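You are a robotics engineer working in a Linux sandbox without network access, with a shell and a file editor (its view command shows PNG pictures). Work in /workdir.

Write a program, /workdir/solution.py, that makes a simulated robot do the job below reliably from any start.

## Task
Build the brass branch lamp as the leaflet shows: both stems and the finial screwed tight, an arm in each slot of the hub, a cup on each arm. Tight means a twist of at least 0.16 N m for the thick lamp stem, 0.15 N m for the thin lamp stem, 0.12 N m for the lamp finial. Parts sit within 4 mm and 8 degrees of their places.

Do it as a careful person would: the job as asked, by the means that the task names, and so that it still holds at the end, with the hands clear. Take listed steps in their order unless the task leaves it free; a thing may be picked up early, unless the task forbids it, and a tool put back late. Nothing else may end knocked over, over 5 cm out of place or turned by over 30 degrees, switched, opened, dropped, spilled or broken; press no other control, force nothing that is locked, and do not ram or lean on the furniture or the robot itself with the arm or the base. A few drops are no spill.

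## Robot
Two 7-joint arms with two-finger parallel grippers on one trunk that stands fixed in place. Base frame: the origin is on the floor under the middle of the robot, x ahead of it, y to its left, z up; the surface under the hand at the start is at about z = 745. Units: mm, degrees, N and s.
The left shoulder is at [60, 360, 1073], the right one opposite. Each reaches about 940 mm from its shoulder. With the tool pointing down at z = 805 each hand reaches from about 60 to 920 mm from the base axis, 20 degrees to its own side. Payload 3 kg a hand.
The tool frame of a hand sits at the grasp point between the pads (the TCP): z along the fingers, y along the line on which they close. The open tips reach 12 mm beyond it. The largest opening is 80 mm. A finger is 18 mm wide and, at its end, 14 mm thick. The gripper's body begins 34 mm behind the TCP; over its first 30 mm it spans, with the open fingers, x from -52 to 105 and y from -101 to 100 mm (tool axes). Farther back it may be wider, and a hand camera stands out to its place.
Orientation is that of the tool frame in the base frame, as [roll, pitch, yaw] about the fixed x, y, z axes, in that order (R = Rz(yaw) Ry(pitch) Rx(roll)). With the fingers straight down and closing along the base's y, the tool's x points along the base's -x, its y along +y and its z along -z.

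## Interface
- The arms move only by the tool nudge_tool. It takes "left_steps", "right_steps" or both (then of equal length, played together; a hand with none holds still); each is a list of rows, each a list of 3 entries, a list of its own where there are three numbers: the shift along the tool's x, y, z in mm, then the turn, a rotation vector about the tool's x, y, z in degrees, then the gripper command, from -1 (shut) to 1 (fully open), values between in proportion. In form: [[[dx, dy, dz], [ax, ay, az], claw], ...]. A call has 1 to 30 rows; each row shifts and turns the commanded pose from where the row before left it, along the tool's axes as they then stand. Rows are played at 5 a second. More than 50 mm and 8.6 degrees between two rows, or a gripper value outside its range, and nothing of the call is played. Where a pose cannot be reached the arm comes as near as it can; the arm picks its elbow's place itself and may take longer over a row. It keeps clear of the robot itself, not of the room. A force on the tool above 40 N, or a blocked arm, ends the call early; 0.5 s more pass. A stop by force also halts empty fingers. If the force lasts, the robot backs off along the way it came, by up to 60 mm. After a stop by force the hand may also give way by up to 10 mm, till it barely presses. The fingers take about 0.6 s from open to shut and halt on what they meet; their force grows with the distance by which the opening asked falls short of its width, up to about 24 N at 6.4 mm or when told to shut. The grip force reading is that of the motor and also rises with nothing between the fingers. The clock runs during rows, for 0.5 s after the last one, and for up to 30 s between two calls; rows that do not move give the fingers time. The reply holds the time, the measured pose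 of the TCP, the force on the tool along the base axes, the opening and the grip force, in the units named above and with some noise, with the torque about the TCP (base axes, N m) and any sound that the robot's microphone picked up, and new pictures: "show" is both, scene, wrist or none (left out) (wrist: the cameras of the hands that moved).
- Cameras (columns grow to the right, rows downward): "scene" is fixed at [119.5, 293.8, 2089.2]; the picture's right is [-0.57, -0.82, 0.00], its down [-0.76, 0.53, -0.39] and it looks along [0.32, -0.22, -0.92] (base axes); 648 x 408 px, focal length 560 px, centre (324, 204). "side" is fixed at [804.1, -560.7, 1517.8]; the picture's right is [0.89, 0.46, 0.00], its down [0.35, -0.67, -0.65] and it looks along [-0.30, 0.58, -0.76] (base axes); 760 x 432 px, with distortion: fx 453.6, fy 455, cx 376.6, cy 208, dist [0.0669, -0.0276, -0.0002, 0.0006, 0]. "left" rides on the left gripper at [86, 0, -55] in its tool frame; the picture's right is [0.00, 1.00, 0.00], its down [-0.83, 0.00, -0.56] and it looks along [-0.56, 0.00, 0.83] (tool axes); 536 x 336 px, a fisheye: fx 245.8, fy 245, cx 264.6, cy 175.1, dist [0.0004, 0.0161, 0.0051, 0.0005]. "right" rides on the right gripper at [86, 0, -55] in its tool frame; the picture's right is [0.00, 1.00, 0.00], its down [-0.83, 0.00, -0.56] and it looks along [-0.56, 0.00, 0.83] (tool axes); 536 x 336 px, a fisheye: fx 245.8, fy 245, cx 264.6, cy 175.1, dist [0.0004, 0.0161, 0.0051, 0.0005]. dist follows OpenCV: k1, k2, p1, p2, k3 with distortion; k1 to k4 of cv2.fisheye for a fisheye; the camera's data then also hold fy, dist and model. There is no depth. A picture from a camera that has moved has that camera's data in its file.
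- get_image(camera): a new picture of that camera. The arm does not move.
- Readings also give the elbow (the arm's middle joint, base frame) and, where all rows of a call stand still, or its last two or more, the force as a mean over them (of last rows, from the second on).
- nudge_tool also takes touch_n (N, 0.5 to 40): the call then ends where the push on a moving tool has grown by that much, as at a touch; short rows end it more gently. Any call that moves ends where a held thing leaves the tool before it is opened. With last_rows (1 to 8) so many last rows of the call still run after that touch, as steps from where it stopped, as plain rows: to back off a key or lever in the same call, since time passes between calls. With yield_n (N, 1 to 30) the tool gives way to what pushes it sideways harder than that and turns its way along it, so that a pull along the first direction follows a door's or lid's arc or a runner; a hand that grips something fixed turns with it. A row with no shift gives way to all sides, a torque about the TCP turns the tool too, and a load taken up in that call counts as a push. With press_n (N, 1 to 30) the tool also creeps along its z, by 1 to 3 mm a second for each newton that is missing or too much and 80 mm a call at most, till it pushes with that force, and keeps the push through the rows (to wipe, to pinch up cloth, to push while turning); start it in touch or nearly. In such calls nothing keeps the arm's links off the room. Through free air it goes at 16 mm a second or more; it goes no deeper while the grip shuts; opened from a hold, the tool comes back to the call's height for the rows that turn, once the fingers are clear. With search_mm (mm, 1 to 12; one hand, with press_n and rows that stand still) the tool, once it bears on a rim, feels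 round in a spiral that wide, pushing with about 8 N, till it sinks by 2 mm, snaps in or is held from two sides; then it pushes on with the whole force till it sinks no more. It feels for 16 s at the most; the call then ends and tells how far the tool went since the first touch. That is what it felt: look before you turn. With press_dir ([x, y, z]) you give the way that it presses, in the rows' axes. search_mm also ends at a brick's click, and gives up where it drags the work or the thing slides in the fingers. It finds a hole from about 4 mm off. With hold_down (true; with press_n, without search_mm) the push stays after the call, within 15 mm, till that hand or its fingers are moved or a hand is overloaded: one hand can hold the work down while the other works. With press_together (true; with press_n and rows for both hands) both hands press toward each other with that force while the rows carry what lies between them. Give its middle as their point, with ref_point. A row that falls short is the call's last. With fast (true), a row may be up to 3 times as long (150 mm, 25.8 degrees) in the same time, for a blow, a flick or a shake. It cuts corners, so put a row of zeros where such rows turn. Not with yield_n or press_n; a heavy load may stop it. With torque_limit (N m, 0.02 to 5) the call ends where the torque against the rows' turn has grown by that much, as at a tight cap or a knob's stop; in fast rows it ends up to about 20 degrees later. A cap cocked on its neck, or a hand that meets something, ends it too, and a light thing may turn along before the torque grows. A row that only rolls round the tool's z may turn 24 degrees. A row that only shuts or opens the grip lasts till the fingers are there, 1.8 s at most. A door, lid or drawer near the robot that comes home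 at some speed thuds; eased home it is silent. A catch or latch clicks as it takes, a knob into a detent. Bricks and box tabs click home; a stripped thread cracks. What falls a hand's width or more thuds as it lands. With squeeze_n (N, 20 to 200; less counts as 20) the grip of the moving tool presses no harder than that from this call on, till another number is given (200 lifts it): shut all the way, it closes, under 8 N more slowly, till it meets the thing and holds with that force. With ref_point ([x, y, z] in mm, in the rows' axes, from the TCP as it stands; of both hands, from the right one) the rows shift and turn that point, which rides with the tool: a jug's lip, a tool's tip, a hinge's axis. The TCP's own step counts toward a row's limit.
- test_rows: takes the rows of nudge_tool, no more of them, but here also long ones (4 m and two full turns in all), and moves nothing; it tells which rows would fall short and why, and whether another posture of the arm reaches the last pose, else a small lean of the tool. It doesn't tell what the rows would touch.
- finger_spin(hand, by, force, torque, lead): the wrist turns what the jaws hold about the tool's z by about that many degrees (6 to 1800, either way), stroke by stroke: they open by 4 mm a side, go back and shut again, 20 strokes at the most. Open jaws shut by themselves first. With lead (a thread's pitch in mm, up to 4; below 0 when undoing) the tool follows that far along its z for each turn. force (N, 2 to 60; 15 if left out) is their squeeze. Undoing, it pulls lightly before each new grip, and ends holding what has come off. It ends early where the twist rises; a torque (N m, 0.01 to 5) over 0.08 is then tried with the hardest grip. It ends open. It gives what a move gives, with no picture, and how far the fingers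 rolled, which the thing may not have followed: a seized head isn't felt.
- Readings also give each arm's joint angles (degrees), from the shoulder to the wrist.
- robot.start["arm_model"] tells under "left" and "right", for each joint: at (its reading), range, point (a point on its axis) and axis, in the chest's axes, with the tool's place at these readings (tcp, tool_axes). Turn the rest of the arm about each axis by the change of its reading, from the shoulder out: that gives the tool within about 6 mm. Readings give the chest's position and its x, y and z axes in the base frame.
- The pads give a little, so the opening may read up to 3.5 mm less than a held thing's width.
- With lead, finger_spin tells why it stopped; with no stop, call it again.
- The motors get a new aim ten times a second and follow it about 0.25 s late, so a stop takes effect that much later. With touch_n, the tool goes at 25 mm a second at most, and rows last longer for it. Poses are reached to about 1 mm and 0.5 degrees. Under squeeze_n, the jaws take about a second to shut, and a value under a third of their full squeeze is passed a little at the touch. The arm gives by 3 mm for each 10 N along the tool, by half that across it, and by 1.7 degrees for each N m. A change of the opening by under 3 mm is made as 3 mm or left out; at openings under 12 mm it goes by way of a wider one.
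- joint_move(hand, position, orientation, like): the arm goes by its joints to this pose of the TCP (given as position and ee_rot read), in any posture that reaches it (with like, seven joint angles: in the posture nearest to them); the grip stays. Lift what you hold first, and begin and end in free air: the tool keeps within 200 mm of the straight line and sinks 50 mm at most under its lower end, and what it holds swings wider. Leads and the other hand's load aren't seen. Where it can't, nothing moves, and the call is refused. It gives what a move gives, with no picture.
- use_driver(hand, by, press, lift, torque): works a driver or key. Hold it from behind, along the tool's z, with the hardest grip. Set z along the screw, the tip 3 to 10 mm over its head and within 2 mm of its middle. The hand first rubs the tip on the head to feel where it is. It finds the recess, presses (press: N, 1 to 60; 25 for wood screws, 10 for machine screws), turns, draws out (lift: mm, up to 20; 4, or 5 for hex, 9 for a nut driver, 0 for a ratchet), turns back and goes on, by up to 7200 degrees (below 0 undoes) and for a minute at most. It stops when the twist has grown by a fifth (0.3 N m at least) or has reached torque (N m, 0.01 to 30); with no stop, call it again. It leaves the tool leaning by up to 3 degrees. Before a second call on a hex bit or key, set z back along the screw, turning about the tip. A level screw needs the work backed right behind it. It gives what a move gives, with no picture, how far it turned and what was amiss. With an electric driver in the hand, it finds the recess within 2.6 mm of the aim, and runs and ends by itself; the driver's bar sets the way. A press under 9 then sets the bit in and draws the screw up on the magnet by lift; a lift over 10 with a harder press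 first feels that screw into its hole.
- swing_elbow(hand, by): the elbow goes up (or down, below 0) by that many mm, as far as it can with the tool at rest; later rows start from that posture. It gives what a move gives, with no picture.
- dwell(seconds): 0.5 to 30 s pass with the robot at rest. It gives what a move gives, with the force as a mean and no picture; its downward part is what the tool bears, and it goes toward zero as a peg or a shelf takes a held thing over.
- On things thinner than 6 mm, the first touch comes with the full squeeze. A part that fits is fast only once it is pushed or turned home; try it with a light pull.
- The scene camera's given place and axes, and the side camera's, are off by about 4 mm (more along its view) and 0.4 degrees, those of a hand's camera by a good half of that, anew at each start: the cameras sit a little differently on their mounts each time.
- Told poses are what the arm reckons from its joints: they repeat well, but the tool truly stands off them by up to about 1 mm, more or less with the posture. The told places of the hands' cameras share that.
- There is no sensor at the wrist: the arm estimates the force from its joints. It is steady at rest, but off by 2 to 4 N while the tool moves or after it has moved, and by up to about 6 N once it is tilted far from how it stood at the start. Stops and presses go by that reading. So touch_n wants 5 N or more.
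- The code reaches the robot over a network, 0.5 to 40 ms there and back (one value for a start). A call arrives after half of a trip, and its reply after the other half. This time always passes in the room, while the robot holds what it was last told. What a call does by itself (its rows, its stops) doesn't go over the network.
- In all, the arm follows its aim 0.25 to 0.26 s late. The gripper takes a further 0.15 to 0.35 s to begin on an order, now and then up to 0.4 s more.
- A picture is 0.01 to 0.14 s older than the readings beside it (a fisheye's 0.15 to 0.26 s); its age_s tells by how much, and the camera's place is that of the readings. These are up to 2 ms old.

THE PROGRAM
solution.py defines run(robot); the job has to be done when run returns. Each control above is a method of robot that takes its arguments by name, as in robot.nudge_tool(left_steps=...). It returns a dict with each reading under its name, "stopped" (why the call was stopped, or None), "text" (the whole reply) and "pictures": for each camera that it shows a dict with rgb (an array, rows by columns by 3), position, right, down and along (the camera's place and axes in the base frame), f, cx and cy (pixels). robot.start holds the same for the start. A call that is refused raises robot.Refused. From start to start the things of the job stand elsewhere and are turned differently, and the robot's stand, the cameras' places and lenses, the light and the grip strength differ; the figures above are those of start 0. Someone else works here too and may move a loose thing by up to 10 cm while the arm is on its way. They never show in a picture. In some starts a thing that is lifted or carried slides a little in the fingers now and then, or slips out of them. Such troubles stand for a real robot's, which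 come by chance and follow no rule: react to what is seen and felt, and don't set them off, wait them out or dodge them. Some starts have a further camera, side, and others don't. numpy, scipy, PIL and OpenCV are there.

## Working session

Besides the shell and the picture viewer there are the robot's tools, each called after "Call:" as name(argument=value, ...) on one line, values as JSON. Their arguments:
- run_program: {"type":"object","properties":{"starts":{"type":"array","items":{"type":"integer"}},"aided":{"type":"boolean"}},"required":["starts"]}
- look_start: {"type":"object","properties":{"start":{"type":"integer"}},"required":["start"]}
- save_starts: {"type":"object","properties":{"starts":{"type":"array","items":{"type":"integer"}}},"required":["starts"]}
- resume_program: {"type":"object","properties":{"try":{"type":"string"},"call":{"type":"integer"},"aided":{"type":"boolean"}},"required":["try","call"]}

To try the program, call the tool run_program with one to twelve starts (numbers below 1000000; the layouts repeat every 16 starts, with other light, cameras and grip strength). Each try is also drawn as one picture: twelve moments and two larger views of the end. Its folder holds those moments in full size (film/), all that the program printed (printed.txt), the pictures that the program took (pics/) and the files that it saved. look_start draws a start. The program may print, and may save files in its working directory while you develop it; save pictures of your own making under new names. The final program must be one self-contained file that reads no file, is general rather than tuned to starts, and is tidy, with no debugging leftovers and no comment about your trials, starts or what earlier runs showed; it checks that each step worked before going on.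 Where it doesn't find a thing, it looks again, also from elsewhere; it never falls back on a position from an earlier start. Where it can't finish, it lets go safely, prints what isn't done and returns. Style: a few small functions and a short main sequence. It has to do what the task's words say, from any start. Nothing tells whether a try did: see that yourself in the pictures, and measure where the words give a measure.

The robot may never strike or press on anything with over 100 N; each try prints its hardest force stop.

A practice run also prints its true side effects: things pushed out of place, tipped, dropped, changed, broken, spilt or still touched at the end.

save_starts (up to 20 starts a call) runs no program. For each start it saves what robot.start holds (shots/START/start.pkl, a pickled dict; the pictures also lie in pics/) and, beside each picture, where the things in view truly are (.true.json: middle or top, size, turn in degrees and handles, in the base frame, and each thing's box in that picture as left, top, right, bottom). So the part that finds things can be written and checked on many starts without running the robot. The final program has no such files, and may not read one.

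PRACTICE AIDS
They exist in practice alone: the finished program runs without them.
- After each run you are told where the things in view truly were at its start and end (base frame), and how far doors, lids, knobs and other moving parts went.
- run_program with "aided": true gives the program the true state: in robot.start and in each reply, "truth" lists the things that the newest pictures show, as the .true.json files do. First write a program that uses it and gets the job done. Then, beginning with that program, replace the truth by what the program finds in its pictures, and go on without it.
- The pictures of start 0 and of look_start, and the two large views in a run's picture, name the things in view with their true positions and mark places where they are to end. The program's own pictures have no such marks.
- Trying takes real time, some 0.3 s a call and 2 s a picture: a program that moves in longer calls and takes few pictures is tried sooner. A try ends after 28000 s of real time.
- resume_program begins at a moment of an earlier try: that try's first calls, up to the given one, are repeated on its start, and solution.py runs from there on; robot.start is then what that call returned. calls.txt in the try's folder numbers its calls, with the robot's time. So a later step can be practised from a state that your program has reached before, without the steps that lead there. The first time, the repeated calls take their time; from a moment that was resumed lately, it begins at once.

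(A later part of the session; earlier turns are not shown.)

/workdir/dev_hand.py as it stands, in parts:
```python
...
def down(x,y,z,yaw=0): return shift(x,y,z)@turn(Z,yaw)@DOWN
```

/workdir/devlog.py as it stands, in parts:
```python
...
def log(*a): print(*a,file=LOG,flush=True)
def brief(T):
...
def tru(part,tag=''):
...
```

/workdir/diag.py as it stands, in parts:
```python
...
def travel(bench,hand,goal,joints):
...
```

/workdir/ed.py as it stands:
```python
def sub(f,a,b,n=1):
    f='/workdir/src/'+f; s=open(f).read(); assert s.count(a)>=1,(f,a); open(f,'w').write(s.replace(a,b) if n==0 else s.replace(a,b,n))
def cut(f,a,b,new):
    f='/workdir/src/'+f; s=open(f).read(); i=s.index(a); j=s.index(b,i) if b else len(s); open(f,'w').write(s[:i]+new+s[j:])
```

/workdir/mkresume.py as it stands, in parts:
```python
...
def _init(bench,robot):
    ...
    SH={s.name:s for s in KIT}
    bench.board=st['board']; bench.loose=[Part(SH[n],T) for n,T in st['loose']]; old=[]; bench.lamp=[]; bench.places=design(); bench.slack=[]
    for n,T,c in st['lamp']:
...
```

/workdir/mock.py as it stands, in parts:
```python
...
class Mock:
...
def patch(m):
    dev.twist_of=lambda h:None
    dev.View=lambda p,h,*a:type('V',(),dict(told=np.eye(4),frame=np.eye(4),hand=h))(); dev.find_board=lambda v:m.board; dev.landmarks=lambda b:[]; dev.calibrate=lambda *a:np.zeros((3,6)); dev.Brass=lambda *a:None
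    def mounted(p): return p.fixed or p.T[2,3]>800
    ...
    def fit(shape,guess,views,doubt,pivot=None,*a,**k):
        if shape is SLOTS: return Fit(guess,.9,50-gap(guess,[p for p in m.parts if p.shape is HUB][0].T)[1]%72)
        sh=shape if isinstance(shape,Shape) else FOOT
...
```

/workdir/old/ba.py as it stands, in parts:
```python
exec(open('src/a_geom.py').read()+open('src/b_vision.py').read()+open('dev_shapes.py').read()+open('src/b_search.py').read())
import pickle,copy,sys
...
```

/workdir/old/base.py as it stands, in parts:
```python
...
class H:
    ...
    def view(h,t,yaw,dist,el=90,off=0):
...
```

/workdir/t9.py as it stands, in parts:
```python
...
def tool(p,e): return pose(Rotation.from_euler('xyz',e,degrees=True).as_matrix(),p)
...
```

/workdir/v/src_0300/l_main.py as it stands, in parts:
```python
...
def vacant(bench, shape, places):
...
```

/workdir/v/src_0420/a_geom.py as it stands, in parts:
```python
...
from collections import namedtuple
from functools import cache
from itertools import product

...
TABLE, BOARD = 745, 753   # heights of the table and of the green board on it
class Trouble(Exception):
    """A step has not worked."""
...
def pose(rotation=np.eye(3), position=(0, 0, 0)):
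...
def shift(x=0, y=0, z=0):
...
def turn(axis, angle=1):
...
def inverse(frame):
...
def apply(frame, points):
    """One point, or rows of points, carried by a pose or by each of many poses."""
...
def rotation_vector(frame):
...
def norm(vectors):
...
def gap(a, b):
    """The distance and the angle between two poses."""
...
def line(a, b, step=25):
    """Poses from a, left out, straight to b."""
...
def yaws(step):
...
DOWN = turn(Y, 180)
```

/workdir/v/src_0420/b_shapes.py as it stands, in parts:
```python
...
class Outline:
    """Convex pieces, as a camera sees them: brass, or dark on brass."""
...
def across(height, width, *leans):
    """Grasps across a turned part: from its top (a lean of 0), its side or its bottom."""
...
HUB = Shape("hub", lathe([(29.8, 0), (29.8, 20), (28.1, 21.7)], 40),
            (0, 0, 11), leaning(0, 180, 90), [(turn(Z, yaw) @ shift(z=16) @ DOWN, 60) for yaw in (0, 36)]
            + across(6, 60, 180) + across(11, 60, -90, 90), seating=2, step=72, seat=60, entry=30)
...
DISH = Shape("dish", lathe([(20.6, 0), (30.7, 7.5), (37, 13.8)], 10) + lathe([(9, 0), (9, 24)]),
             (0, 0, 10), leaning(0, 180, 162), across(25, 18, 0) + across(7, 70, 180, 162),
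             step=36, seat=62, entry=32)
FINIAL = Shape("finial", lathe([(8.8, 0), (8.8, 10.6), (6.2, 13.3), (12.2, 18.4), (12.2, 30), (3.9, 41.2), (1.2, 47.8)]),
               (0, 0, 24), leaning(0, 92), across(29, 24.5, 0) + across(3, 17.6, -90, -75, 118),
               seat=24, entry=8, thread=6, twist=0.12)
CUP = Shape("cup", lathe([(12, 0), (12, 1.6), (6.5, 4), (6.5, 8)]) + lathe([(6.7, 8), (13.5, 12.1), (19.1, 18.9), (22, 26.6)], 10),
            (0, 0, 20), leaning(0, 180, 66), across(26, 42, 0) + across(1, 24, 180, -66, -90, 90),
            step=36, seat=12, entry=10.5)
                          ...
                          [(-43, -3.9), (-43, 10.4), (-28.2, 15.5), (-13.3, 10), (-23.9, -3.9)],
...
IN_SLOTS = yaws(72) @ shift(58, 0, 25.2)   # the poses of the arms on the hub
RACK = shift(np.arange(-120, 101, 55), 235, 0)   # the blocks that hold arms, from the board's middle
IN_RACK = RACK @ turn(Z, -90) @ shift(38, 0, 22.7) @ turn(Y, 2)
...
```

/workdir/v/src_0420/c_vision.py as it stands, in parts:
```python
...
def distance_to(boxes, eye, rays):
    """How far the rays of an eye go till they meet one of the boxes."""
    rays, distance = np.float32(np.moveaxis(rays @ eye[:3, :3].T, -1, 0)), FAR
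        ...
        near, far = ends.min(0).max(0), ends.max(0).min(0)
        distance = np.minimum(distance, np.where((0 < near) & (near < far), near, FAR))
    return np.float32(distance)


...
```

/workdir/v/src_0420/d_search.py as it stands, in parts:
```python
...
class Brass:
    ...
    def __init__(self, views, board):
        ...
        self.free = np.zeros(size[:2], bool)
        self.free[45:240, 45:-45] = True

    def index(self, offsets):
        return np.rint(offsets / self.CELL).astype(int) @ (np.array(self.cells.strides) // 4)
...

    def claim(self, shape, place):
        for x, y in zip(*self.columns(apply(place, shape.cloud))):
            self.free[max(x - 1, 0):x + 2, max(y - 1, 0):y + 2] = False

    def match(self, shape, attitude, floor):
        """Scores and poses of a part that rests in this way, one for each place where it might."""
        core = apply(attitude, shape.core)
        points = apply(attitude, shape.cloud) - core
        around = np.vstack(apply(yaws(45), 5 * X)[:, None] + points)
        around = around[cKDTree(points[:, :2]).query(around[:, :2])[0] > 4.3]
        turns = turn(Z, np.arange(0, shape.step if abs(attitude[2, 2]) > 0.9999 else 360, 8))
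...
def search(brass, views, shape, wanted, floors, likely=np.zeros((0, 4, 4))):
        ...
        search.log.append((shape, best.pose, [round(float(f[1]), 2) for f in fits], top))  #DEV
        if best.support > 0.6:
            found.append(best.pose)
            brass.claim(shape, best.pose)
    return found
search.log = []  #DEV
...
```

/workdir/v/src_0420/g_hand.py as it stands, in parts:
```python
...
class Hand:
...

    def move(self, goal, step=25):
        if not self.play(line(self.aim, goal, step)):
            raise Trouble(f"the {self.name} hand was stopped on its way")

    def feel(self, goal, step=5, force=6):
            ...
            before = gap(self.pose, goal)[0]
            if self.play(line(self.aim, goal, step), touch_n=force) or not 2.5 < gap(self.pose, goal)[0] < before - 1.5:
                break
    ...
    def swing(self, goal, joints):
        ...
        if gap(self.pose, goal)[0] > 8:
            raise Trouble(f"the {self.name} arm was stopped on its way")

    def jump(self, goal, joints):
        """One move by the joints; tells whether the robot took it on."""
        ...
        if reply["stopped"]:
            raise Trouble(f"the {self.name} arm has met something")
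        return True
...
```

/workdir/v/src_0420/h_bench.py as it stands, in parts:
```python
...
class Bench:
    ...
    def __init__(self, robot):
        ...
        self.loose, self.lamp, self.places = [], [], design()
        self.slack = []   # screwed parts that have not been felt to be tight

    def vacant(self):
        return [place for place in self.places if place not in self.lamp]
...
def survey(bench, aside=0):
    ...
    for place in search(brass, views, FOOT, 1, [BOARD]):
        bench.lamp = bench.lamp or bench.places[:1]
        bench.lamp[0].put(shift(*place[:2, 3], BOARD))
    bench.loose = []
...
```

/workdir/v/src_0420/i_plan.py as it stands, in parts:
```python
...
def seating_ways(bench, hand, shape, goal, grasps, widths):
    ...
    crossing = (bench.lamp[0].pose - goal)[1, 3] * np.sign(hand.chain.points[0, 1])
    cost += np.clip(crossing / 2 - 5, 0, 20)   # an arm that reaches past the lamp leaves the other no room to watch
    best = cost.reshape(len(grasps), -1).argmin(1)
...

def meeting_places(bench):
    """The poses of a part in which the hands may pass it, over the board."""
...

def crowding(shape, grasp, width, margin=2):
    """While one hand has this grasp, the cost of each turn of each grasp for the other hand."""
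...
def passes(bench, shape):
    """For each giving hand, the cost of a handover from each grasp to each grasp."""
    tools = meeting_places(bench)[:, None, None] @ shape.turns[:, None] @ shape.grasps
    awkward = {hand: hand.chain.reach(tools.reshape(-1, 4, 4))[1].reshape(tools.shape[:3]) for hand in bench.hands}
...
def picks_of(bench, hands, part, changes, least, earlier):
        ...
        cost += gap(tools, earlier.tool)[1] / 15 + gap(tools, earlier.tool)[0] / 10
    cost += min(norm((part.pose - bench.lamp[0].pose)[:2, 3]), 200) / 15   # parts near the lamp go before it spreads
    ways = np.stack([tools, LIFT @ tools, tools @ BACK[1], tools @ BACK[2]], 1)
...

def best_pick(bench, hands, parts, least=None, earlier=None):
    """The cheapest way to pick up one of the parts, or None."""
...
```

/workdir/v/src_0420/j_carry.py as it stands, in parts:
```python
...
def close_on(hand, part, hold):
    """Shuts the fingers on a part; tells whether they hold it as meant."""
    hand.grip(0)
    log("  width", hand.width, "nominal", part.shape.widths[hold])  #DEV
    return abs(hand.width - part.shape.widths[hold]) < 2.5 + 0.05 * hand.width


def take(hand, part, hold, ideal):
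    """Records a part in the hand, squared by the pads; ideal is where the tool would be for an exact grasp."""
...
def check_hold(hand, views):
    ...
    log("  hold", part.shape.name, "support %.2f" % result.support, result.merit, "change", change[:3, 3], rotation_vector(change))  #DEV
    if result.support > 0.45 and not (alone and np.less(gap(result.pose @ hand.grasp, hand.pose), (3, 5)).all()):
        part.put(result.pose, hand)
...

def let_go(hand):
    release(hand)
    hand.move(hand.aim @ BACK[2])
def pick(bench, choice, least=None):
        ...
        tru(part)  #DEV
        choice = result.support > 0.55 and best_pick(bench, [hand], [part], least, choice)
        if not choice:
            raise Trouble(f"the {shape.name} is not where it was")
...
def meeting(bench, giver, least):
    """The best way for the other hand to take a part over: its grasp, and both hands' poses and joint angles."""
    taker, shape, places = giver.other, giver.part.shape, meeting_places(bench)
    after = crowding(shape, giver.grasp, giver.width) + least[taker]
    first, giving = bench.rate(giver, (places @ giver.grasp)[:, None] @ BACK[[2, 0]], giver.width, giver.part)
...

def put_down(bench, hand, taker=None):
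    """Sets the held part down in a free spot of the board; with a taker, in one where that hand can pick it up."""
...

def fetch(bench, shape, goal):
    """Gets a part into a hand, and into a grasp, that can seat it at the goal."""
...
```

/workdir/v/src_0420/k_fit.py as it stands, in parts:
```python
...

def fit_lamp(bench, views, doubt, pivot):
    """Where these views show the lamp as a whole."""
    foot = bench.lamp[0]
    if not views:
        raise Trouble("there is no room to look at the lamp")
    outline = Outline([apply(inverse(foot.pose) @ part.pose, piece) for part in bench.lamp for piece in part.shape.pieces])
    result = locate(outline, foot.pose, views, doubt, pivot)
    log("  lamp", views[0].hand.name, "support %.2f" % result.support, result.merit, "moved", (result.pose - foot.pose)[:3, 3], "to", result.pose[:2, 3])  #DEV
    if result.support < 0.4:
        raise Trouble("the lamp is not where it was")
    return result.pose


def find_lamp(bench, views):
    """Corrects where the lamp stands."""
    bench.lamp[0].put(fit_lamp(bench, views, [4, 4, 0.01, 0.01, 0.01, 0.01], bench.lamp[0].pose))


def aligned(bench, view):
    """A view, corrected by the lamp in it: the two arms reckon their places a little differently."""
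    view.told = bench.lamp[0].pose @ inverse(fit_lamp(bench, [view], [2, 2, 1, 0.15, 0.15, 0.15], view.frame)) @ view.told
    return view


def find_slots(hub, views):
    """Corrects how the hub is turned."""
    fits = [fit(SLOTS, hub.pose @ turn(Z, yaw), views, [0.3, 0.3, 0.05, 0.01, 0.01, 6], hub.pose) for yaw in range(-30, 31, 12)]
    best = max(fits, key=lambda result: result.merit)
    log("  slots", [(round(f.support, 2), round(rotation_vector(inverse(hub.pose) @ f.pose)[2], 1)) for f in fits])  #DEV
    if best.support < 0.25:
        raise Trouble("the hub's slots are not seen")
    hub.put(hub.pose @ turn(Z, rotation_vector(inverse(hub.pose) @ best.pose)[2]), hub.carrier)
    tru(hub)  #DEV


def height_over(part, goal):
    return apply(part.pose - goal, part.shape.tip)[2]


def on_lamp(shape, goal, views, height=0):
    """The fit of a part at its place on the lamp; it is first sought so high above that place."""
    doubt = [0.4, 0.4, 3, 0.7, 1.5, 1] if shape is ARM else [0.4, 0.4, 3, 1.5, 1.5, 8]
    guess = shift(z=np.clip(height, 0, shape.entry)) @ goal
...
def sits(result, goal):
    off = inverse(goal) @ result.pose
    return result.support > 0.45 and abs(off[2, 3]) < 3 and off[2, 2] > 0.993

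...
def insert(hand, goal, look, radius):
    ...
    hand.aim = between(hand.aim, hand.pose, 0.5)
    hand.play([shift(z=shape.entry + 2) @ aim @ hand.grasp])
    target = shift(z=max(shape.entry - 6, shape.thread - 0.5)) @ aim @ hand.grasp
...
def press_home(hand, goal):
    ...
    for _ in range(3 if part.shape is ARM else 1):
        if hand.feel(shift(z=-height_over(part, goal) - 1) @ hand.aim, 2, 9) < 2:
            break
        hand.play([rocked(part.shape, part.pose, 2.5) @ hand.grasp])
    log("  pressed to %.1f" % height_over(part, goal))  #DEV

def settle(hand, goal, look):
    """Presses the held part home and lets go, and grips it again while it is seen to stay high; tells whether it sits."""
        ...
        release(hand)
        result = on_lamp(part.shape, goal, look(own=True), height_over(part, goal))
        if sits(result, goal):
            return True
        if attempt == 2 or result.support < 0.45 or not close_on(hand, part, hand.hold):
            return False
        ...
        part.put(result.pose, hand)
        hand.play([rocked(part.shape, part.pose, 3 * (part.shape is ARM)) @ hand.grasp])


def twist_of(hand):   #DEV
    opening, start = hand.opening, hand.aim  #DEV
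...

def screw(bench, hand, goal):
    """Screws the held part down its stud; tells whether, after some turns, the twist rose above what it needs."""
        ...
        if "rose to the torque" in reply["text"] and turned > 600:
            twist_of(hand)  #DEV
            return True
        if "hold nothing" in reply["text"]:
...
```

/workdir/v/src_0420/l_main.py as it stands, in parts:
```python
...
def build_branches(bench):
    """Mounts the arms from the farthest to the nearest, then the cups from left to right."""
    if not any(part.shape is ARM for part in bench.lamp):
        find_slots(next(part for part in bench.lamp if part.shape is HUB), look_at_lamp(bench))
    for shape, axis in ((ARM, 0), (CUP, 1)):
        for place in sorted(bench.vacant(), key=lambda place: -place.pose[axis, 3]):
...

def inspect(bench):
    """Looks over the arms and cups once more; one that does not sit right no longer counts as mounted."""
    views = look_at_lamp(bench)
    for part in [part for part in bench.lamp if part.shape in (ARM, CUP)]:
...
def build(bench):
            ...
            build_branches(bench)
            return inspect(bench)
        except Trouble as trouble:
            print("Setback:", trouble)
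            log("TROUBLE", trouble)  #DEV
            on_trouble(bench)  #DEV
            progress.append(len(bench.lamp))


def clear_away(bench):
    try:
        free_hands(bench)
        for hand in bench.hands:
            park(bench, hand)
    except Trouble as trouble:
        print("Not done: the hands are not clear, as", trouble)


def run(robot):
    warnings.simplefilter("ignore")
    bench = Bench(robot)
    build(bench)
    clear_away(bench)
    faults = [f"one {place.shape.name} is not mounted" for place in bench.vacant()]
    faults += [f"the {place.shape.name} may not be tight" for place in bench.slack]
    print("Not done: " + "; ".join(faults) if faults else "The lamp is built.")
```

```bash
cd /workdir && python3 - <<'E'
from ed import *
# vision: the camera's own housing hides nothing
sub('c_vision.py','''    """How far the rays of an eye go till they meet one of the boxes."""''','''    """How far the rays of an eye go till they meet one of the boxes, other than its own housing."""''')
sub('c_vision.py','(0 < near) & (near < far)','(15 < near) & (near < far)')
# shapes
sub('b_shapes.py','across(29, 24.5, 0)','across(31.5, 24.5, 0)')
sub('b_shapes.py','across(1, 24, 180, -66, -90, 90)','across(-2, 24, 180, -66, -90, 90)')
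sub('b_shapes.py','''RACK = shift(''','''FOOT_SPOT = np.array([20, 0])   # where the foot stands, from the board's middle
RACK = shift(''')
# search: no part twice
sub('d_search.py','''        self.free[45:240, 45:-45] = True
''','''        self.free[45:240, 45:-45] = True
        self.claimed = []   # the middles of the parts found
''')
sub('d_search.py','''    def claim(self, shape, place):
        for x, y in zip(*self.columns(apply(place, shape.cloud))):
            self.free[max(x - 1, 0):x + 2, max(y - 1, 0):y + 2] = False
''','''    def claim(self, shape, place):
        """Marks the brass of a part as explained; tells whether the part is a new one."""
        middle = apply(place, shape.middle)
        if any(norm(middle - other) < 8 for other in self.claimed):
            return False
        self.claimed.append(middle)
        for x, y in zip(*self.columns(apply(place, shape.cloud))):
            self.free[max(x - 1, 0):x + 2, max(y - 1, 0):y + 2] = False
        return True
''')
sub('d_search.py','''        if best.support > 0.6:
            found.append(best.pose)
            brass.claim(shape, best.pose)
''','''        if best.support > 0.6 and brass.claim(shape, best.pose):
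            found.append(best.pose)
''')
# hand
sub('g_hand.py','''    def move(self, goal, step=25):
        if not self.play(line(self.aim, goal, step)):
            raise Trouble(f"the {self.name} hand was stopped on its way")
''','''    def go(self, goal, step=25, **options):
        return self.play(line(self.aim, goal, step), **options)

    def mishap(self):
        """The trouble behind a move that was cut short."""
        lost = self.part and self.empty
        return Trouble(f"the {self.part.shape.name} has slipped out" if lost else f"the {self.name} arm was stopped on its way")

    def move(self, goal, step=25):
        if not self.go(goal, step):
            raise self.mishap()
''')
sub('g_hand.py','self.play(line(self.aim, goal, step), touch_n=force)','self.go(goal, step, touch_n=force)')
sub('g_hand.py','''            raise Trouble(f"the {self.name} arm was stopped on its way")

    def jump''','''            raise self.mishap()

    def jump''')
sub('g_hand.py','''raise Trouble(f"the {self.name} arm has met something")''','raise self.mishap()')
# bench
sub('h_bench.py','''        self.slack = []   # screwed parts that have not been felt to be tight
''','''        self.slack = []    # screwed parts that have not been felt to be tight
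        self.missed = []   # the tool's poses at picks that failed
''')
sub('h_bench.py','''        bench.lamp = bench.lamp or bench.places[:1]
''','''        if not bench.lamp and norm(place[:2, 3] - FOOT_SPOT - bench.board) < 8:
            bench.board = place[:2, 3] - FOOT_SPOT
        bench.lamp = bench.lamp or bench.places[:1]
''')
# plan
sub('a_geom.py','from functools import cache\n','from copy import copy\nfrom functools import cache\n')
sub('i_plan.py','np.clip(crossing / 2 - 5, 0, 20)','np.clip(crossing - 12, 0, 45)')
cut('i_plan.py','def meeting_places','def crowding','''def meeting_places(bench, shape):
    """The poses of a part in which the hands may pass it, over the board: upright, or on its side if it may lie upside down."""
    spots = np.array([(bench.board[0] - 110, y, z) for y in (-190, -70, 70, 190) for z in (900, 990, 1080)])
    tilts = turn(X, np.array([0, 90, -90] if shape in (HUB, DISH, CUP) else [0]))
    return (pose(position=spots)[:, None, None] @ tilts[:, None] @ yaws(30)).reshape(-1, 4, 4)


''')
sub('i_plan.py','meeting_places(bench)[:, None, None]','meeting_places(bench, shape)[:, None, None]')
sub('j_carry.py','''    taker, shape, places = giver.other, giver.part.shape, meeting_places(bench)
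''','''    taker, shape = giver.other, giver.part.shape
    places = meeting_places(bench, shape)
''')
sub('i_plan.py','''    cost += min(norm((part.pose''','''    misses = sum((gap(tools, tool)[0] < 12) & (np.abs(tools[:, :3, 1] @ tool[:3, 1]) > 0.95) for tool in bench.missed)
    cost += np.where(misses < 2, 30 * misses, np.inf)
    cost += min(norm((part.pose''')
cut('i_plan.py','def best_pick',None,'''def best_pick(bench, hands, parts, changes, least=None, earlier=None):
    """The cheapest way to pick up one of the parts, or None."""
    picks = [pick for part in parts for pick in picks_of(bench, hands, part, changes, least, earlier)]
    log("  strained", len(picks)) if changes is STRAINED else None  #DEV
    return min(picks, key=lambda pick: pick.cost, default=None)


def in_the_way(bench, parts, changes, least):
    """The loose parts that hinder what would otherwise be the best pick of one of these."""
    cleared = copy(bench)
    cleared.loose = []
    choice = best_pick(cleared, bench.hands, parts, changes, least)
    return [other for other in bench.loose if choice and other is not choice.part
            and hand_room(choice.tool @ BACK, choice.part.shape.widths[choice.hold], as_balls(other.cloud)).min() < 3]


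def next_pick(bench, shape, least):
    """The best pick of a part of this shape or, if all are hemmed in, of a part that is in the way."""
    parts = [part for part in bench.loose if part.shape is shape]
    for changes in (PLAIN, STRAINED):
        choice = (best_pick(bench, bench.hands, parts, changes, least)
                  or best_pick(bench, bench.hands, in_the_way(bench, parts, changes, least), changes))
        if choice:
            return choice
    raise Trouble(f"no {shape.name} can be taken")
''')
sub('j_carry.py','''        choice = result.support > 0.55 and best_pick(bench, [hand], [part], least, choice)
''','''        choice = result.support > 0.55 and (best_pick(bench, [hand], [part], PLAIN, least, choice)
                                            or best_pick(bench, [hand], [part], STRAINED, least, choice))
''')
sub('j_carry.py','''        let_go(hand)
        raise Trouble(f"the {shape.name} was not gripped")''','''        bench.missed.append(choice.tool)
        let_go(hand)
        raise Trouble(f"the {shape.name} was not gripped")''')
sub('j_carry.py','''    hand.grip(0)
    log("  width", hand.width, "nominal", part.shape.widths[hold])  #DEV
    return abs(hand.width - part.shape.widths[hold]) < 2.5 + 0.05 * hand.width
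''','''    hand.grip(0)
    if hand.width > part.shape.widths[hold] + 2:   # a part that lies askew needs time to turn
        hand.play(still=5)
    log("  width", hand.width, "nominal", part.shape.widths[hold])  #DEV
    return abs(hand.width - part.shape.widths[hold]) < 2.5 + 0.05 * hand.width
''')
sub('j_carry.py','hand.pose), (3, 5)).all())','hand.pose), (5, 12)).all())')
E
cat mkresume.py | grep -n slack; sed -i 's/bench.slack=\[\]/bench.slack=[]; bench.missed=[]/' mkresume.py
```

```text
17:    bench.board=st['board']; bench.loose=[Part(SH[n],T) for n,T in st['loose']]; old=[]; bench.lamp=[]; bench.places=design(); bench.slack=[]
```

```bash
cd /workdir && python3 - <<'E'
from ed import *
cut('j_carry.py','def put_down','def fetch','''def resting_poses(hand):
    """How the held part may be set down on the origin, and at what cost; as a last resort it is left to topple."""
    shape = hand.part.shape
    rests = [min(rest @ shape.turns, key=lambda turned: (turned @ hand.grasp)[2, 2]) for rest in shape.rests]
    for rest, cost in [(rest, 0) for rest in rests] + [(DOWN @ hand.part.offset, 60)]:
        rest = shift(*-apply(rest, shape.middle)[:2], -apply(rest, shape.cloud)[:, 2].min()) @ rest
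        fall = max(0, -2 - apply(rest @ hand.grasp, finger_points(hand.width, FINGER_CORNERS))[:, 2].min())
        if (rest @ hand.grasp)[2, 2] < -0.6:
            yield shift(z=fall) @ rest, cost + 3 * fall + 3 * (rest @ hand.grasp)[2, 2]


def put_down(bench, hand, taker=None):
    """Sets the held part down in a free spot of the board; with a taker, in one where that hand can pick it up."""
    part, shape = hand.part, hand.part.shape
    spots = np.array([(x, y) for x in range(-110, 111, 22) for y in range(-350, 351, 25)]) + bench.board
    free = cKDTree(bench.obstacles(part)[:, :2]).query(spots)[0] - norm(shape.cloud - shape.middle).max()
    spots = spots[np.argsort(norm(spots - (400, 0 if taker else hand.pose[1, 3])) - 20 * np.minimum(free, 25))[:16]]
    rests, costs = map(np.array, zip(*resting_poses(hand)))
    places = (shift(*spots.T, BOARD)[:, None, None] @ yaws(45)[:, None] @ rests).reshape(-1, 4, 4)
    tools = places @ hand.grasp
    cost, joints = bench.rate(hand, np.stack([tools @ BACK[2], tools, shift(z=40) @ tools], 1), hand.width, part)
    if taker:
        cost += np.minimum(bench.rate(taker, (places @ shape.grasps[0])[:, None] @ BACK, shape.widths[0], part)[0], 50)
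    best = np.argmin(cost + np.resize(costs, len(cost)))
    if np.isinf(cost[best]):
        raise Trouble(f"there is no place for the {shape.name}")
    log("put down", brief(places[best]), cost[best], costs[best % len(costs)])  #DEV
    park(bench, hand.other)
    travel(bench, hand, shift(z=40) @ tools[best], joints[best, 2])
    hand.feel(shift(z=-2) @ tools[best], 3)
    part.put(places[best])
    bench.loose.append(part)
    let_go(hand)


''')
cut('k_fit.py','def fit_lamp','def height_over','''def fit_lamp(bench, views, doubt, pivot):
    """The fit of the lamp as a whole."""
    foot = bench.lamp[0]
    outline = Outline([apply(inverse(foot.pose) @ part.pose, piece) for part in bench.lamp for piece in part.shape.pieces])
    result = locate(outline, foot.pose, views, doubt, pivot)
    log("  lamp", views[0].hand.name, "support %.2f" % result.support, result.merit, "moved", (result.pose - foot.pose)[:3, 3], "to", result.pose[:2, 3])  #DEV
    return result


def find_lamp(bench, views):
    """Corrects where the lamp stands."""
    result = views and fit_lamp(bench, views, [4, 4, 0.01, 0.01, 0.01, 0.01], bench.lamp[0].pose)
    if not result or result.support < 0.4:
        raise Trouble("the lamp is not seen where it was")
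    bench.lamp[0].put(result.pose)


def aligned(bench, view):
    """A view, corrected by the lamp in it: the arms reckon their places a little differently, and the lamp may give."""
    result = fit_lamp(bench, [view], [2, 2, 1, 0.15, 0.15, 0.15], view.frame)
    if result.support > 0.4:
        view.told = bench.lamp[0].pose @ inverse(result.pose) @ view.told
    return view


def find_slots(bench, views):
    """Corrects how the hub is turned, by its slots and by the arms in them, which have some play."""
    arms, marks = [place for place in bench.places if place.shape is ARM], copy(SLOTS)
    marks.outlines = [Outline([apply(arm.offset, piece) for piece in ARM.pieces]) if arm in bench.lamp else Outline([slot], True)
                      for arm, slot in zip(arms, SLOTS.pieces)]
    hub = arms[0].carrier
    fits = [fit(marks, hub.pose @ turn(Z, yaw), views, [0.3, 0.3, 0.05, 0.01, 0.01, 6], hub.pose) for yaw in range(-32, 33, 8)]
    best = max(fits, key=lambda result: result.merit)
    log("  slots", [(round(f.support, 2), round(rotation_vector(inverse(hub.pose) @ f.pose)[2], 1)) for f in fits])  #DEV
    if best.support < 0.25:
        raise Trouble("the hub's slots are not seen")
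    yaw = rotation_vector(inverse(hub.pose) @ best.pose)[2]
    if abs(yaw) > 2 * any(arm in bench.lamp for arm in arms):
        hub.put(hub.pose @ turn(Z, yaw), hub.carrier)
    tru(hub)  #DEV


''')
sub('k_fit.py','[0.4, 0.4, 3, 0.7, 1.5, 1] if','[0.4, 0.4, 3, 0.7, 1.5, 1.5] if')
sub('k_fit.py','abs(off[2, 3]) < 3 and','-4.5 < off[2, 3] < 3 and')
sub('k_fit.py','hand.play([shift(z=shape.entry + 2) @ aim @ hand.grasp])','hand.go(shift(z=shape.entry + 2) @ aim @ hand.grasp)')
sub('k_fit.py','hand.play([rocked(part.shape, part.pose, 2.5) @ hand.grasp])','hand.go(rocked(part.shape, part.pose, 2.5) @ hand.grasp)')
sub('k_fit.py','hand.play([rocked(part.shape, part.pose, 3 * (part.shape is ARM)) @ hand.grasp])','hand.go(rocked(part.shape, part.pose, 3 * (part.shape is ARM)) @ hand.grasp)')
sub('k_fit.py','def settle(hand, goal, look):','def settle(bench, hand, goal, eyes):')
sub('k_fit.py','on_lamp(part.shape, goal, look(own=True), height_over(part, goal))','on_lamp(part.shape, goal, [aligned(bench, eye.look()) for eye in eyes], height_over(part, goal))')
sub('k_fit.py','if attempt == 2 or result.support < 0.45 or not close_on','if attempt == 2 or result.support < 0.45 or height_over(part, goal) < -9 or not close_on') if 0 else None
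sub('k_fit.py','settle(hand, goal, look)','settle(bench, hand, goal, bench.hands if side else [hand])')
sub('k_fit.py','hand.feel(shift(z=-height_over(part, goal) - 1) @ hand.aim, 2, 9)','hand.feel(shift(z=-max(height_over(part, goal), 0) - 1) @ hand.aim, 2, 9)')
cut('k_fit.py','def twist_of','def screw','''def snug(hand):
    """A last twist with the full grip."""
    opening = hand.opening
    hand.grip(0)
    hand.play(hand.aim @ turn(Z, np.arange(3, 13, 3)), torque_limit=0.4)
    loaded = hand.torque[2]  #DEV
    hand.grip(opening)
    log("  TWIST %.2f" % (loaded - hand.torque[2]))  #DEV


''')
sub('k_fit.py','            twist_of(hand)  #DEV\n','            snug(hand)\n')
sub('l_main.py','''    if not any(part.shape is ARM for part in bench.lamp):
        find_slots(next(part for part in bench.lamp if part.shape is HUB), look_at_lamp(bench))
''','''    find_slots(bench, look_at_lamp(bench))
''')
sub('l_main.py','''        except Trouble as trouble:
            print("Setback:", trouble)
''','''        except Exception as trouble:
            print("Setback:", trouble)
            log("UNEXPECTED", __import__("traceback").format_exc()) if not isinstance(trouble, Trouble) else None  #DEV
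''')
cut('l_main.py','def clear_away',None,'''def clear_away(bench):
    """Empties and parks the hands; what cannot be set down in a chosen spot is lowered where it is."""
    with suppress(Exception):
        free_hands(bench)
    for hand in bench.hands:
        try:
            if hand.part:
                hand.feel(shift(z=TABLE - hand.pose[2, 3]) @ hand.aim)
                let_go(hand)
            park(bench, hand)
        except Exception as trouble:
            print(f"Not done: the {hand.name} hand is not parked, as", trouble)


def run(robot):
    warnings.simplefilter("ignore")
    bench = Bench(robot)
    inspected = build(bench)
    clear_away(bench)
    faults = [f"{place.shape.name} missing" for place in bench.vacant()] + [f"{place.shape.name} may not be tight" for place in bench.slack]
    if faults or not inspected:
        print("Not done:", "; ".join(faults) or "the last check")
    else:
        print("The lamp is built.")
''')
sub('l_main.py','''            return inspect(bench)
''','''            inspect(bench)
            return True
''')
sub('l_main.py','''            progress.append(len(bench.lamp))
''','''            progress.append(len(bench.lamp))
    return False
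''')
sub('a_geom.py','from copy import copy\n','from contextlib import suppress\nfrom copy import copy\n')
s=open('mock.py').read().replace("if shape is SLOTS:","if getattr(shape,'dark',0):").replace("    dev.twist_of=lambda h:None\n",""); open('mock.py','w').write(s)
s=open('diag.py').read(); open('diag.py','w').write(s)
E
sed -n '/^def settle/,/^def snug/p' src/k_fit.py; bash alldiag.sh
```

```text
def settle(bench, hand, goal, eyes):
    """Presses the held part home and lets go, and grips it again while it is seen to stay high; tells whether it sits."""
    part = hand.part
    for attempt in range(3):
        press_home(hand, goal)
        release(hand)
        result = on_lamp(part.shape, goal, [aligned(bench, eye.look()) for eye in eyes], height_over(part, goal))
        if sits(result, goal):
            return True
        if attempt == 2 or result.support < 0.45 or not close_on(hand, part, hand.hold):
            return False
        hand.part = part
        part.put(result.pose, hand)
        hand.go(rocked(part.shape, part.pose, 3 * (part.shape is ARM)) @ hand.grasp)


def snug(hand):
--- start 0 [671. 79.]
The lamp is built.
 sim 1101 cpu 46 {}
--- start 1 [671. 79.]
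The lamp is built.
 sim 1119 cpu 47 {}
--- start 2 [671. 129.]
The lamp is built.
 sim 1144 cpu 47 {}
--- start 3 [571. 79.]
The lamp is built.
 sim 1129 cpu 45 {}
--- start 4 [571. 79.]
The lamp is built.
 sim 1150 cpu 47 {}
--- start 5 [571. 79.]
The lamp is built.
 sim 1080 cpu 59 {}
--- start 6 [621. 29.]
The lamp is built.
 sim 1059 cpu 44 {}
--- start 7 [671. 79.]
Setback: the cup is not where it was
 sim 1059 cpu 64 {(367, 'l', 'arm'): -1.4, (357, 'r', 'dish'): -1.7}
--- start 8 [621. 29.]
The lamp is built.
 sim 1035 cpu 48 {}
--- start 9 [671. -21.]
The lamp is built.
 sim 1118 cpu 48 {}
--- start 10 [571. 29.]
The lamp is built.
 sim 1046 cpu 43 {}
--- start 11 [671. 29.]
The lamp is built.
 sim 1076 cpu 45 {}
--- start 12 [571. 129.]
The lamp is built.
 sim 1084 cpu 47 {}
--- start 13 [621. 129.]
The lamp is built.
 sim 1079 cpu 58 {}
--- start 14 [571. 79.]
The lamp is built.
 sim 1108 cpu 51 {}
--- start 15 [621. 29.]
The lamp is built.
 sim 1078 cpu 67 {}
```

```bash
cd /workdir && awk '/=========== start/{c++} 1' v/m1.log | grep -n "TROUBLE" ; n=$(grep -n "TROUBLE" v/m1.log | head -1 | cut -d: -f1); sed -n "$((n-22)),$((n))p" v/m1.log | cut -c1-200; awk '/^fetch thick/{c++} c==8' v/m1.log | grep "^pick\|^put\|strained" | head -30
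```

```text
8686:TROUBLE the cup is not where it was
  tip off [-0.16 -0.    4.5 ] entry 10.5
    #519 r t1048.9 [719.11  -6.27 908.97] [180.0, -2.0, -48.0] F [0 0 0] M [0, 0, 0] w 41.847340067750665 0 q [  29   46   -1   74   -2   60 -102]   
  pressed to -1.0
    #520 r t1050.2 [719.11  -6.27 908.97] [180.0, -2.0, -48.0] F [0 0 0] M [0, 0, 0] w 55.847340067750665 0 q [  29   46   -1   74   -2   60 -102]   
  lamp left support 0.90 50 moved [0. 0. 0.] to [660.33  59.01]
  lamp right support 0.90 50 moved [0. 0. 0.] to [660.33  59.01]
  seated? cup support 0.90 50 [ 0.03 -0.   -1.  ] [-0.  0. -0.]
    cup [719.7  -7.  883. ] yaw 132.0 tilt 2.0
    #523 r t1051.9 [717.71  -4.72 968.94] [180.0, -2.0, -48.0] F [0 0 0] M [0, 0, 0] w 55.847340067750665 0 q [  29   42    0   71   -2   66 -102]   
CHECKPOINT call 523 lamp 15
fetch cup [615.3 -18.9 882.6] yaw -120.0 tilt 0.0 direct [array([47.39]), array([2.04])]
  strained 2
pick cup right hold 0 cost 25.8 [560.3 104.  753. ] yaw -36.0 tilt 0.0
  travel vias 0 of 32 checked 1 cost 114
    #524 l t1054.0 [ 487.28  419.89 1070.66] [179.99, 0.0, 87.04] F [0 0 0] M [0, 0, 0] w 80.0 0 q [  -8  -20    0  140    0   60 -101]   
  travel vias 2 of 33 checked 97 cost 244
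    #525 r t1055.2 [ 647.71   -4.72 1078.94] [-180.0, -2.0, -48.0] F [0 0 0] M [0, 0, 0] w 55.847340067750665 0 q [  32   25    0   83   -2   72 -100]   
    #526 r t1057.4 [453.39 104.01 936.28] [169.3, -36.68, 17.56] F [0 0 0] M [0, 0, 0] w 55.847340067750665 0 q [ 53  16   0 124 -65  33 -87]   
    #527 r t1058.7 [523.39 104.01 826.28] [169.3, -36.68, 17.56] F [0 0 0] M [0, 0, 0] w 55.847340067750665 0 q [ 46  35   0 111 -78  27 -77]   
  see support 0.90 moved (np.float64(2.0000064036483858), np.float64(0.005660325226987492))
    cup [560.3 104.  751. ] yaw -36.0 tilt 0.0
  strained 0
TROUBLE the cup is not where it was
pick cup right hold 0 cost 14.2 [ 639.6 -191.8  752.8] yaw 1.0 tilt 0.1
put down [560.3 104.  753. ] yaw -36.0 tilt 0.0 0.3342882093218748 -2.9999999858421376
pick thick stem right hold 1 cost 24.1 [ 591.1 -235.   770.5] yaw -177.9 tilt 90.1
pick hub right hold 0 cost 11.3 [706.4 -79.2 753.2] yaw 27.1 tilt 0.2
pick thin stem right hold 3 cost 22.5 [636.  -77.8 765.5] yaw -48.2 tilt 90.3
pick dish left hold 0 cost 15.9 [577.5 436.5 752.7] yaw -4.3 tilt 0.3
pick finial right hold 1 cost 24.9 [ 597.6 -122.8  766.3] yaw -115.6 tilt 92.0
pick arm right hold 18 cost 30.4 [514.4 226.  755.8] yaw 35.6 tilt 84.7
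pick arm right hold 1 cost 20.3 [605.7 275.9 776.2] yaw -89.9 tilt 1.9
pick arm right hold 19 cost 28.0 [527.  175.4 758.4] yaw -98.9 tilt 90.0
pick arm left hold 18 cost 33.8 [797.1 430.2 758.3] yaw -140.7 tilt 89.8
  strained 56
pick arm left hold 19 cost 31.7 [813.5 265.7 758.3] yaw 116.6 tilt 90.0
  strained 56
pick cup left hold 0 cost 15.7 [ 534.1 -193.8  753. ] yaw 37.1 tilt 0.0
pick cup right hold 0 cost 27.2 [ 687.2 -288.1  753. ] yaw 9.4 tilt 0.2
put down [ 560.3 -121.   753. ] yaw 9.0 tilt 0.0 0.7054941172904177 -2.99999999980293
pick cup left hold 0 cost 15.2 [ 560.3 -121.   753. ] yaw 9.0 tilt 0.0
pick cup right hold 0 cost 21.7 [ 728.2 -165.4  752.9] yaw 22.1 tilt 0.0
pick cup right hold 0 cost 16.0 [ 562.7 -287.4  753. ] yaw 2.7 tilt 0.1
  strained 2
pick cup right hold 0 cost 25.8 [560.3 104.  753. ] yaw -36.0 tilt 0.0
  strained 0
```

```bash
cd /workdir && python3 - <<'E'
from ed import *
sub('j_carry.py','''    free = cKDTree(bench.obstacles(part)[:, :2]).query(spots)[0] - norm(shape.cloud - shape.middle).max()
    spots = spots[np.argsort(norm(spots - (400, 0 if taker else hand.pose[1, 3])) - 20 * np.minimum(free, 25))[:16]]
''','''    free = np.minimum(cKDTree(bench.obstacles(part)[:, :2]).query(spots)[0], norm(spots - bench.lamp[0].pose[:2, 3]) - 125)
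    free = np.minimum(free - norm(shape.cloud - shape.middle).max(), 25)
    spots = spots[np.argsort(norm(spots - (400, 0 if taker else hand.pose[1, 3])) - 20 * free)[:16]]
''')
E
cat > fz.sh <<'E'
export OMP_NUM_THREADS=1 OPENBLAS_NUM_THREADS=1
(MLOG=v/f1.log python3 fuzz.py $1 > v/f1.txt 2>&1 &  MLOG=v/f2.log python3 fuzz.py $2 > v/f2.txt 2>&1; wait); cat v/f1.txt v/f2.txt | sed -e 's/Setback: //' -e 's/  */ /g' | cut -c1-260 | uniq -c | sed 's/^ *1 //'
E
bash fz.sh "0 2 7 13 14 15" "17 21 22 23 30 31"
```

```text
--- seed 0
the dish has slid in the fingers
the arm is not seen in the fingers
the cup has slid in the fingers
The lamp is built.
 sim 1285 cpu 52 [(148, 'drop', 'dish'), (246, 'move', 'cup'), (371, 'drop', 'arm'), (538, 'drop', 'cup')] {}
--- seed 2
the hub has slipped out
the thin stem has slipped out
the dish has slid in the fingers
the arm is not seen in the fingers
the arm is not where it was
the arm does not sit right
the arm is not seen in the fingers
the cup has slid in the fingers
the cup is not where it was
      5 no cup can be taken
Not done: cup missing
 sim 1848 cpu 70 [(87, 'drop', 'hub'), (163, 'drop', 'thin stem'), (224, 'drop', 'dish'), (487, 'move', 'arm'), (566, 'drop', 'arm'), (678, 'drop', 'arm'), (816, 'drop', 'cup'), (827, 'move', 'cup'), (843, 'move', 'cup'), (890, 'move', 'cup'), (1111, 'move', '
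--- seed 7
the cup has slipped out
the cup is not where it was
The lamp is built.
 sim 1206 cpu 47 [(33, 'drop', 'cup'), (104, 'move', 'cup'), (599, 'move', 'cup')] {(436, 'l', 'arm'): -1.4, (426, 'r', 'dish'): -3.0}
--- seed 13
the dish does not sit right
the dish has slipped out
the arm has slid in the fingers
the arm has slipped out
the arm has slid in the fingers
      2 the arm has slipped out
      2 the arm was not gripped
      4 no arm can be taken
Not done: arm missing; cup missing; cup missing; cup missing; cup missing; cup missing
 sim 1577 cpu 56 [(60, 'move', 'arm'), (151, 'drop', 'dish'), (184, 'drop', 'dish'), (195, 'move', 'arm'), (374, 'drop', 'arm'), (401, 'move', 'arm'), (426, 'drop', 'arm'), (456, 'move', 'cup'), (550, 'drop', 'arm'), (557, 'move', 'arm'), (592, 'drop', 'arm'),
--- seed 14
the thin stem has slipped out
the arm has slid in the fingers
the arm was not handed over
the arm has slipped out
The lamp is built.
 sim 1387 cpu 64 [(73, 'move', 'arm'), (121, 'drop', 'thin stem'), (172, 'move', 'cup'), (247, 'move', 'cup'), (273, 'drop', 'arm'), (317, 'drop', 'arm'), (454, 'move', 'cup'), (514, 'drop', 'arm')] {}
--- seed 15
      4 the arm has slipped out
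the arm was not handed over
the arm has slid in the fingers
the arm has slipped out
      5 no arm can be taken
Not done: arm missing; cup missing; cup missing; cup missing; cup missing; cup missing
 sim 1544 cpu 59 [(212, 'drop', 'arm'), (264, 'drop', 'arm'), (330, 'drop', 'arm'), (496, 'drop', 'arm'), (502, 'move', 'cup'), (515, 'move', 'cup'), (550, 'drop', 'arm'), (663, 'drop', 'arm'), (728, 'drop', 'arm')] {(497, 'l', 'other'): -10.6}
--- seed 17
      2 the lamp is not seen where it was
      3 no hand can seat the hub
Not done: hub missing; thin stem missing; dish missing; finial missing; arm missing; arm missing; arm missing; arm missing; arm missing; cup missing; cup missing; cup missing; cup missing; cup missing
 sim 781 cpu 29 [(58, 'drop', 'thick stem'), (69, 'move', 'cup'), (114, 'drop', 'hub'), (176, 'move', 'thin stem'), (198, 'move', 'arm')] {(141, 'l', 'thick stem'): -0.9}
--- seed 21
the thick stem has slid in the fingers
the thick stem was not handed over
the hub has slid in the fingers
the thin stem has slipped out
the arm was not gripped
the arm was not handed over
the arm has slipped out
the cup has slipped out
the cup has slid in the fingers
The lamp is built.
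 sim 1581 cpu 57 [(53, 'drop', 'thick stem'), (92, 'drop', 'thick stem'), (167, 'drop', 'hub'), (221, 'drop', 'thin stem'), (369, 'move', 'arm'), (497, 'drop', 'arm'), (628, 'drop', 'arm'), (749, 'move', 'cup'), (785, 'drop', 'cup'), (827, 'drop', 'cup')] {}
--- seed 22
the arm has slid in the fingers
the arm was not handed over
the arm is not where it was
the arm was not gripped
the arm has slid in the fingers
the cup has slipped out
the cup does not sit right
      2 the cup has slipped out
the cup has slid in the fingers
no cup can be taken
Not done: cup missing; cup missing
 sim 1641 cpu 70 [(251, 'drop', 'arm'), (299, 'drop', 'arm'), (350, 'move', 'cup'), (446, 'move', 'arm'), (589, 'drop', 'arm'), (660, 'move', 'cup'), (681, 'drop', 'cup'), (811, 'drop', 'cup'), (812, 'move', 'cup'), (854, 'drop', 'cup'), (901, 'drop', 'cup'), 
--- seed 23
the arm is not seen in the fingers
The lamp is built.
 sim 1238 cpu 49 [(349, 'drop', 'arm')] {(477, 'l', 'arm'): -1.4, (467, 'r', 'dish'): -1.7}
--- seed 30
the arm is not seen in the fingers
the cup has slid in the fingers
The lamp is built.
 sim 1220 cpu 54 [(427, 'drop', 'arm'), (432, 'move', 'cup'), (437, 'move', 'cup'), (593, 'drop', 'cup')] {}
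--- seed 31
      2 the dish has slipped out
      2 the arm has slipped out
the cup does not sit right
the cup has slipped out
      2 the cup was not gripped
      2 no cup can be taken
Not done: cup missing; cup missing
 sim 1556 cpu 80 [(143, 'drop', 'dish'), (197, 'drop', 'dish'), (381, 'drop', 'arm'), (497, 'drop', 'arm'), (689, 'drop', 'cup'), (803, 'drop', 'cup')] {(614, 'r', 'other'): -2.7}
```

```bash
cd /workdir && cat > fl.sh <<'E'
# fl.sh log seed : tail of a fuzz log
awk "/=========== seed/{p=(\$3==$2)} p" v/$1.log | grep -v "^    #\|travel\|peek\|  lamp \|survey\|^board\|hold .* support\|seated\|  see \|width\|short\|tip off\|pressed\|^   [a-z]\|^    [a-z]\|slots\|CHECKP" | sed -e 's/  */ /g' | cut -c1-150 | tail -${3:-22}
E
for a in "f1 2" "f1 13" "f1 15" "f2 17" "f2 22" "f2 31"; do echo "== $a"; bash fl.sh $a 19; awk "/=========== seed/{p=(\$3==${a#* })} p" v/${a% *}.log | grep "survey" | tail -17 | awk '/foot/{print} {l=$0} END{print l}' | tail -2 | sed -e 's/  */ /g'; done
```

```text
== f1 2
 strained 0
 strained 0
TROUBLE no cup can be taken
fetch cup [593.3 56.3 882.5] yaw -126.0 tilt 0.0 direct [array([47.02]), array([1.94])]
 strained 0
 strained 0
 strained 0
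TROUBLE no cup can be taken
fetch cup [593.3 56.3 882.5] yaw -126.0 tilt 0.0 direct [array([47.02]), array([1.94])]
 strained 0
 strained 0
 strained 0
TROUBLE no cup can be taken
EVENT (1111, 'move', 'cup') [581.1 183.6 764. ] yaw 49.4 tilt 66.0
fetch cup [593.3 56.3 882.5] yaw -126.0 tilt 0.0 direct [array([47.02]), array([1.94])]
 strained 0
 strained 0
 strained 0
TROUBLE no cup can be taken
 survey foot [646.2 129.1 753. ] yaw 0.0 tilt 0.0
 survey cup [581.1 183.6 764. ] yaw 49.4 tilt 66.0
== f1 13
 strained 0
 strained 0
 strained 0
TROUBLE no arm can be taken
fetch arm [582.9 123.1 870.5] yaw -174.0 tilt 0.0 direct [array([3.36, 3. , 2.71, 4.76, inf]), array([2.16, 1.57, 1.21, 1.09, 2.28])]
 strained 0
 strained 0
 strained 0
TROUBLE no arm can be taken
fetch arm [582.9 123.1 870.5] yaw -174.0 tilt 0.0 direct [array([3.36, 3. , 2.71, 4.76, inf]), array([2.16, 1.57, 1.21, 1.09, 2.28])]
 strained 0
 strained 0
 strained 0
TROUBLE no arm can be taken
fetch arm [582.9 123.1 870.5] yaw -174.0 tilt 0.0 direct [array([3.36, 3. , 2.71, 4.76, inf]), array([2.16, 1.57, 1.21, 1.09, 2.28])]
 strained 0
 strained 0
 strained 0
TROUBLE no arm can be taken
 survey foot [640.6 129.1 753. ] yaw 0.0 tilt 0.0
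 survey arm [681.4 30. 752.6] yaw 65.6 tilt 86.8
== f1 15
 strained 0
 strained 0
 strained 0
TROUBLE no arm can be taken
fetch arm [583.8 21.2 870.3] yaw -172.0 tilt 0.0 direct [array([2.34, 1.79, 1.46, 2.66, inf]), array([2.76, 2.32, 2.11, 2.07, 4.7 ])]
 strained 0
 strained 0
 strained 0
TROUBLE no arm can be taken
fetch arm [583.8 21.2 870.3] yaw -172.0 tilt 0.0 direct [array([2.34, 1.79, 1.46, 2.66, inf]), array([2.76, 2.32, 2.11, 2.07, 4.7 ])]
 strained 0
 strained 0
 strained 0
TROUBLE no arm can be taken
fetch arm [583.8 21.2 870.3] yaw -172.0 tilt 0.0 direct [array([2.34, 1.79, 1.46, 2.66, inf]), array([2.76, 2.32, 2.11, 2.07, 4.7 ])]
 strained 0
 strained 0
 strained 0
TROUBLE no arm can be taken
 survey foot [641.3 29.3 753. ] yaw 0.0 tilt 0.0
 survey arm [733.8 33.7 758.4] yaw -88.9 tilt 90.0
== f2 17
put down [748.2 -70.9 782.8] yaw 0.0 tilt 90.0 50.253856892515216 -3.0
pick hub right hold 3 cost 60.5 [748.2 -70.9 782.8] yaw 0.0 tilt 90.0
put down [748.2 -70.9 782.8] yaw 0.0 tilt 90.0 50.253856892515216 -3.0
pick hub right hold 3 cost 60.5 [748.2 -70.9 782.8] yaw 0.0 tilt 90.0
put down [748.2 -70.9 782.8] yaw 0.0 tilt 90.0 50.253856892515216 -3.0
pick hub right hold 3 cost 60.5 [748.2 -70.9 782.8] yaw 0.0 tilt 90.0
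put down [748.2 -70.9 782.8] yaw 0.0 tilt 90.0 50.253856892515216 -3.0
pick hub right hold 3 cost 60.5 [748.2 -70.9 782.8] yaw 0.0 tilt 90.0
put down [748.2 -70.9 782.8] yaw 0.0 tilt 90.0 50.253856892515216 -3.0
pick hub right hold 3 cost 60.5 [748.2 -70.9 782.8] yaw 0.0 tilt 90.0
put down [748.2 -70.9 782.8] yaw 0.0 tilt 90.0 50.253856892515216 -3.0
pick hub right hold 3 cost 60.5 [748.2 -70.9 782.8] yaw 0.0 tilt 90.0
put down [748.2 -70.9 782.8] yaw 0.0 tilt 90.0 50.253856892515216 -3.0
pick hub right hold 3 cost 60.5 [748.2 -70.9 782.8] yaw 0.0 tilt 90.0
put down [748.2 -70.9 782.8] yaw 0.0 tilt 90.0 50.253856892515216 -3.0
pick hub right hold 3 cost 60.5 [748.2 -70.9 782.8] yaw 0.0 tilt 90.0
put down [748.2 -70.9 782.8] yaw 0.0 tilt 90.0 50.253856892515216 -3.0
EVENT (507, 'slide', 'hub')
TROUBLE no hand can seat the hub
 survey foot [646.1 79.1 753.3] yaw 0.0 tilt 0.0
 survey finial [622.9 -93.3 766.1] yaw -36.0 tilt 92.1
== f2 22
 strained 38
seat cup right [713.6 -23.9 882.5] yaw 108.0 tilt 0.0
EVENT (901, 'drop', 'cup') [727.1 -35.7 753. ] yaw -108.9 tilt 0.0
TROUBLE the cup has slipped out
fetch cup [713.6 -23.9 882.5] yaw 108.0 tilt 0.0 direct [array([42.85]), array([1.78])]
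 strained 15
pick cup left hold 1 cost 25.0 [647.4 151. 779.6] yaw -154.7 tilt 180.0
 strained 14
handover left to hold 0 cost 9.9 [ 510.8 70. 1080. ] yaw -0.0 tilt 90.0
EVENT (949, 'slide', 'cup')
EVENT (954, 'slide', 'cup')
seat cup right [713.6 -23.9 882.5] yaw 144.0 tilt 0.0
EVENT (967, 'drop', 'cup') [690.2 -60.6 779.6] yaw -127.5 tilt 180.0
TROUBLE the cup has slid in the fingers
fetch cup [713.6 -23.9 882.5] yaw 144.0 tilt 0.0 direct [array([42.85]), array([1.78])]
 strained 0
 strained 7
 strained 0
TROUBLE no cup can be taken
 survey foot [640.8 29. 753. ] yaw 0.0 tilt 0.0
 survey cup [727.1 -35.7 753. ] yaw -108.9 tilt 0.0
== f2 31
 strained 3
pick cup right hold 1 cost 37.4 [722.6 -44.8 779.6] yaw 132.9 tilt 180.0
 strained 3
TROUBLE the cup was not gripped
fetch cup [720.7 -12.9 882.3] yaw 152.0 tilt 0.0 direct [array([32.03]), array([1.68])]
 strained 2
pick cup right hold 1 cost 71.3 [724.8 -43.1 780.1] yaw 132.9 tilt 180.0
 strained 2
TROUBLE the cup was not gripped
fetch cup [720.7 -12.9 882.3] yaw 152.0 tilt 0.0 direct [array([32.03]), array([1.68])]
 strained 0
 strained 0
 strained 0
TROUBLE no cup can be taken
fetch cup [720.7 -12.9 882.3] yaw 152.0 tilt 0.0 direct [array([32.03]), array([1.68])]
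 strained 0
 strained 0
 strained 0
TROUBLE no cup can be taken
 survey foot [641.3 29.3 753. ] yaw 0.0 tilt 0.0
 survey cup [721.8 116.9 753. ] yaw 172.0 tilt 0.0
```

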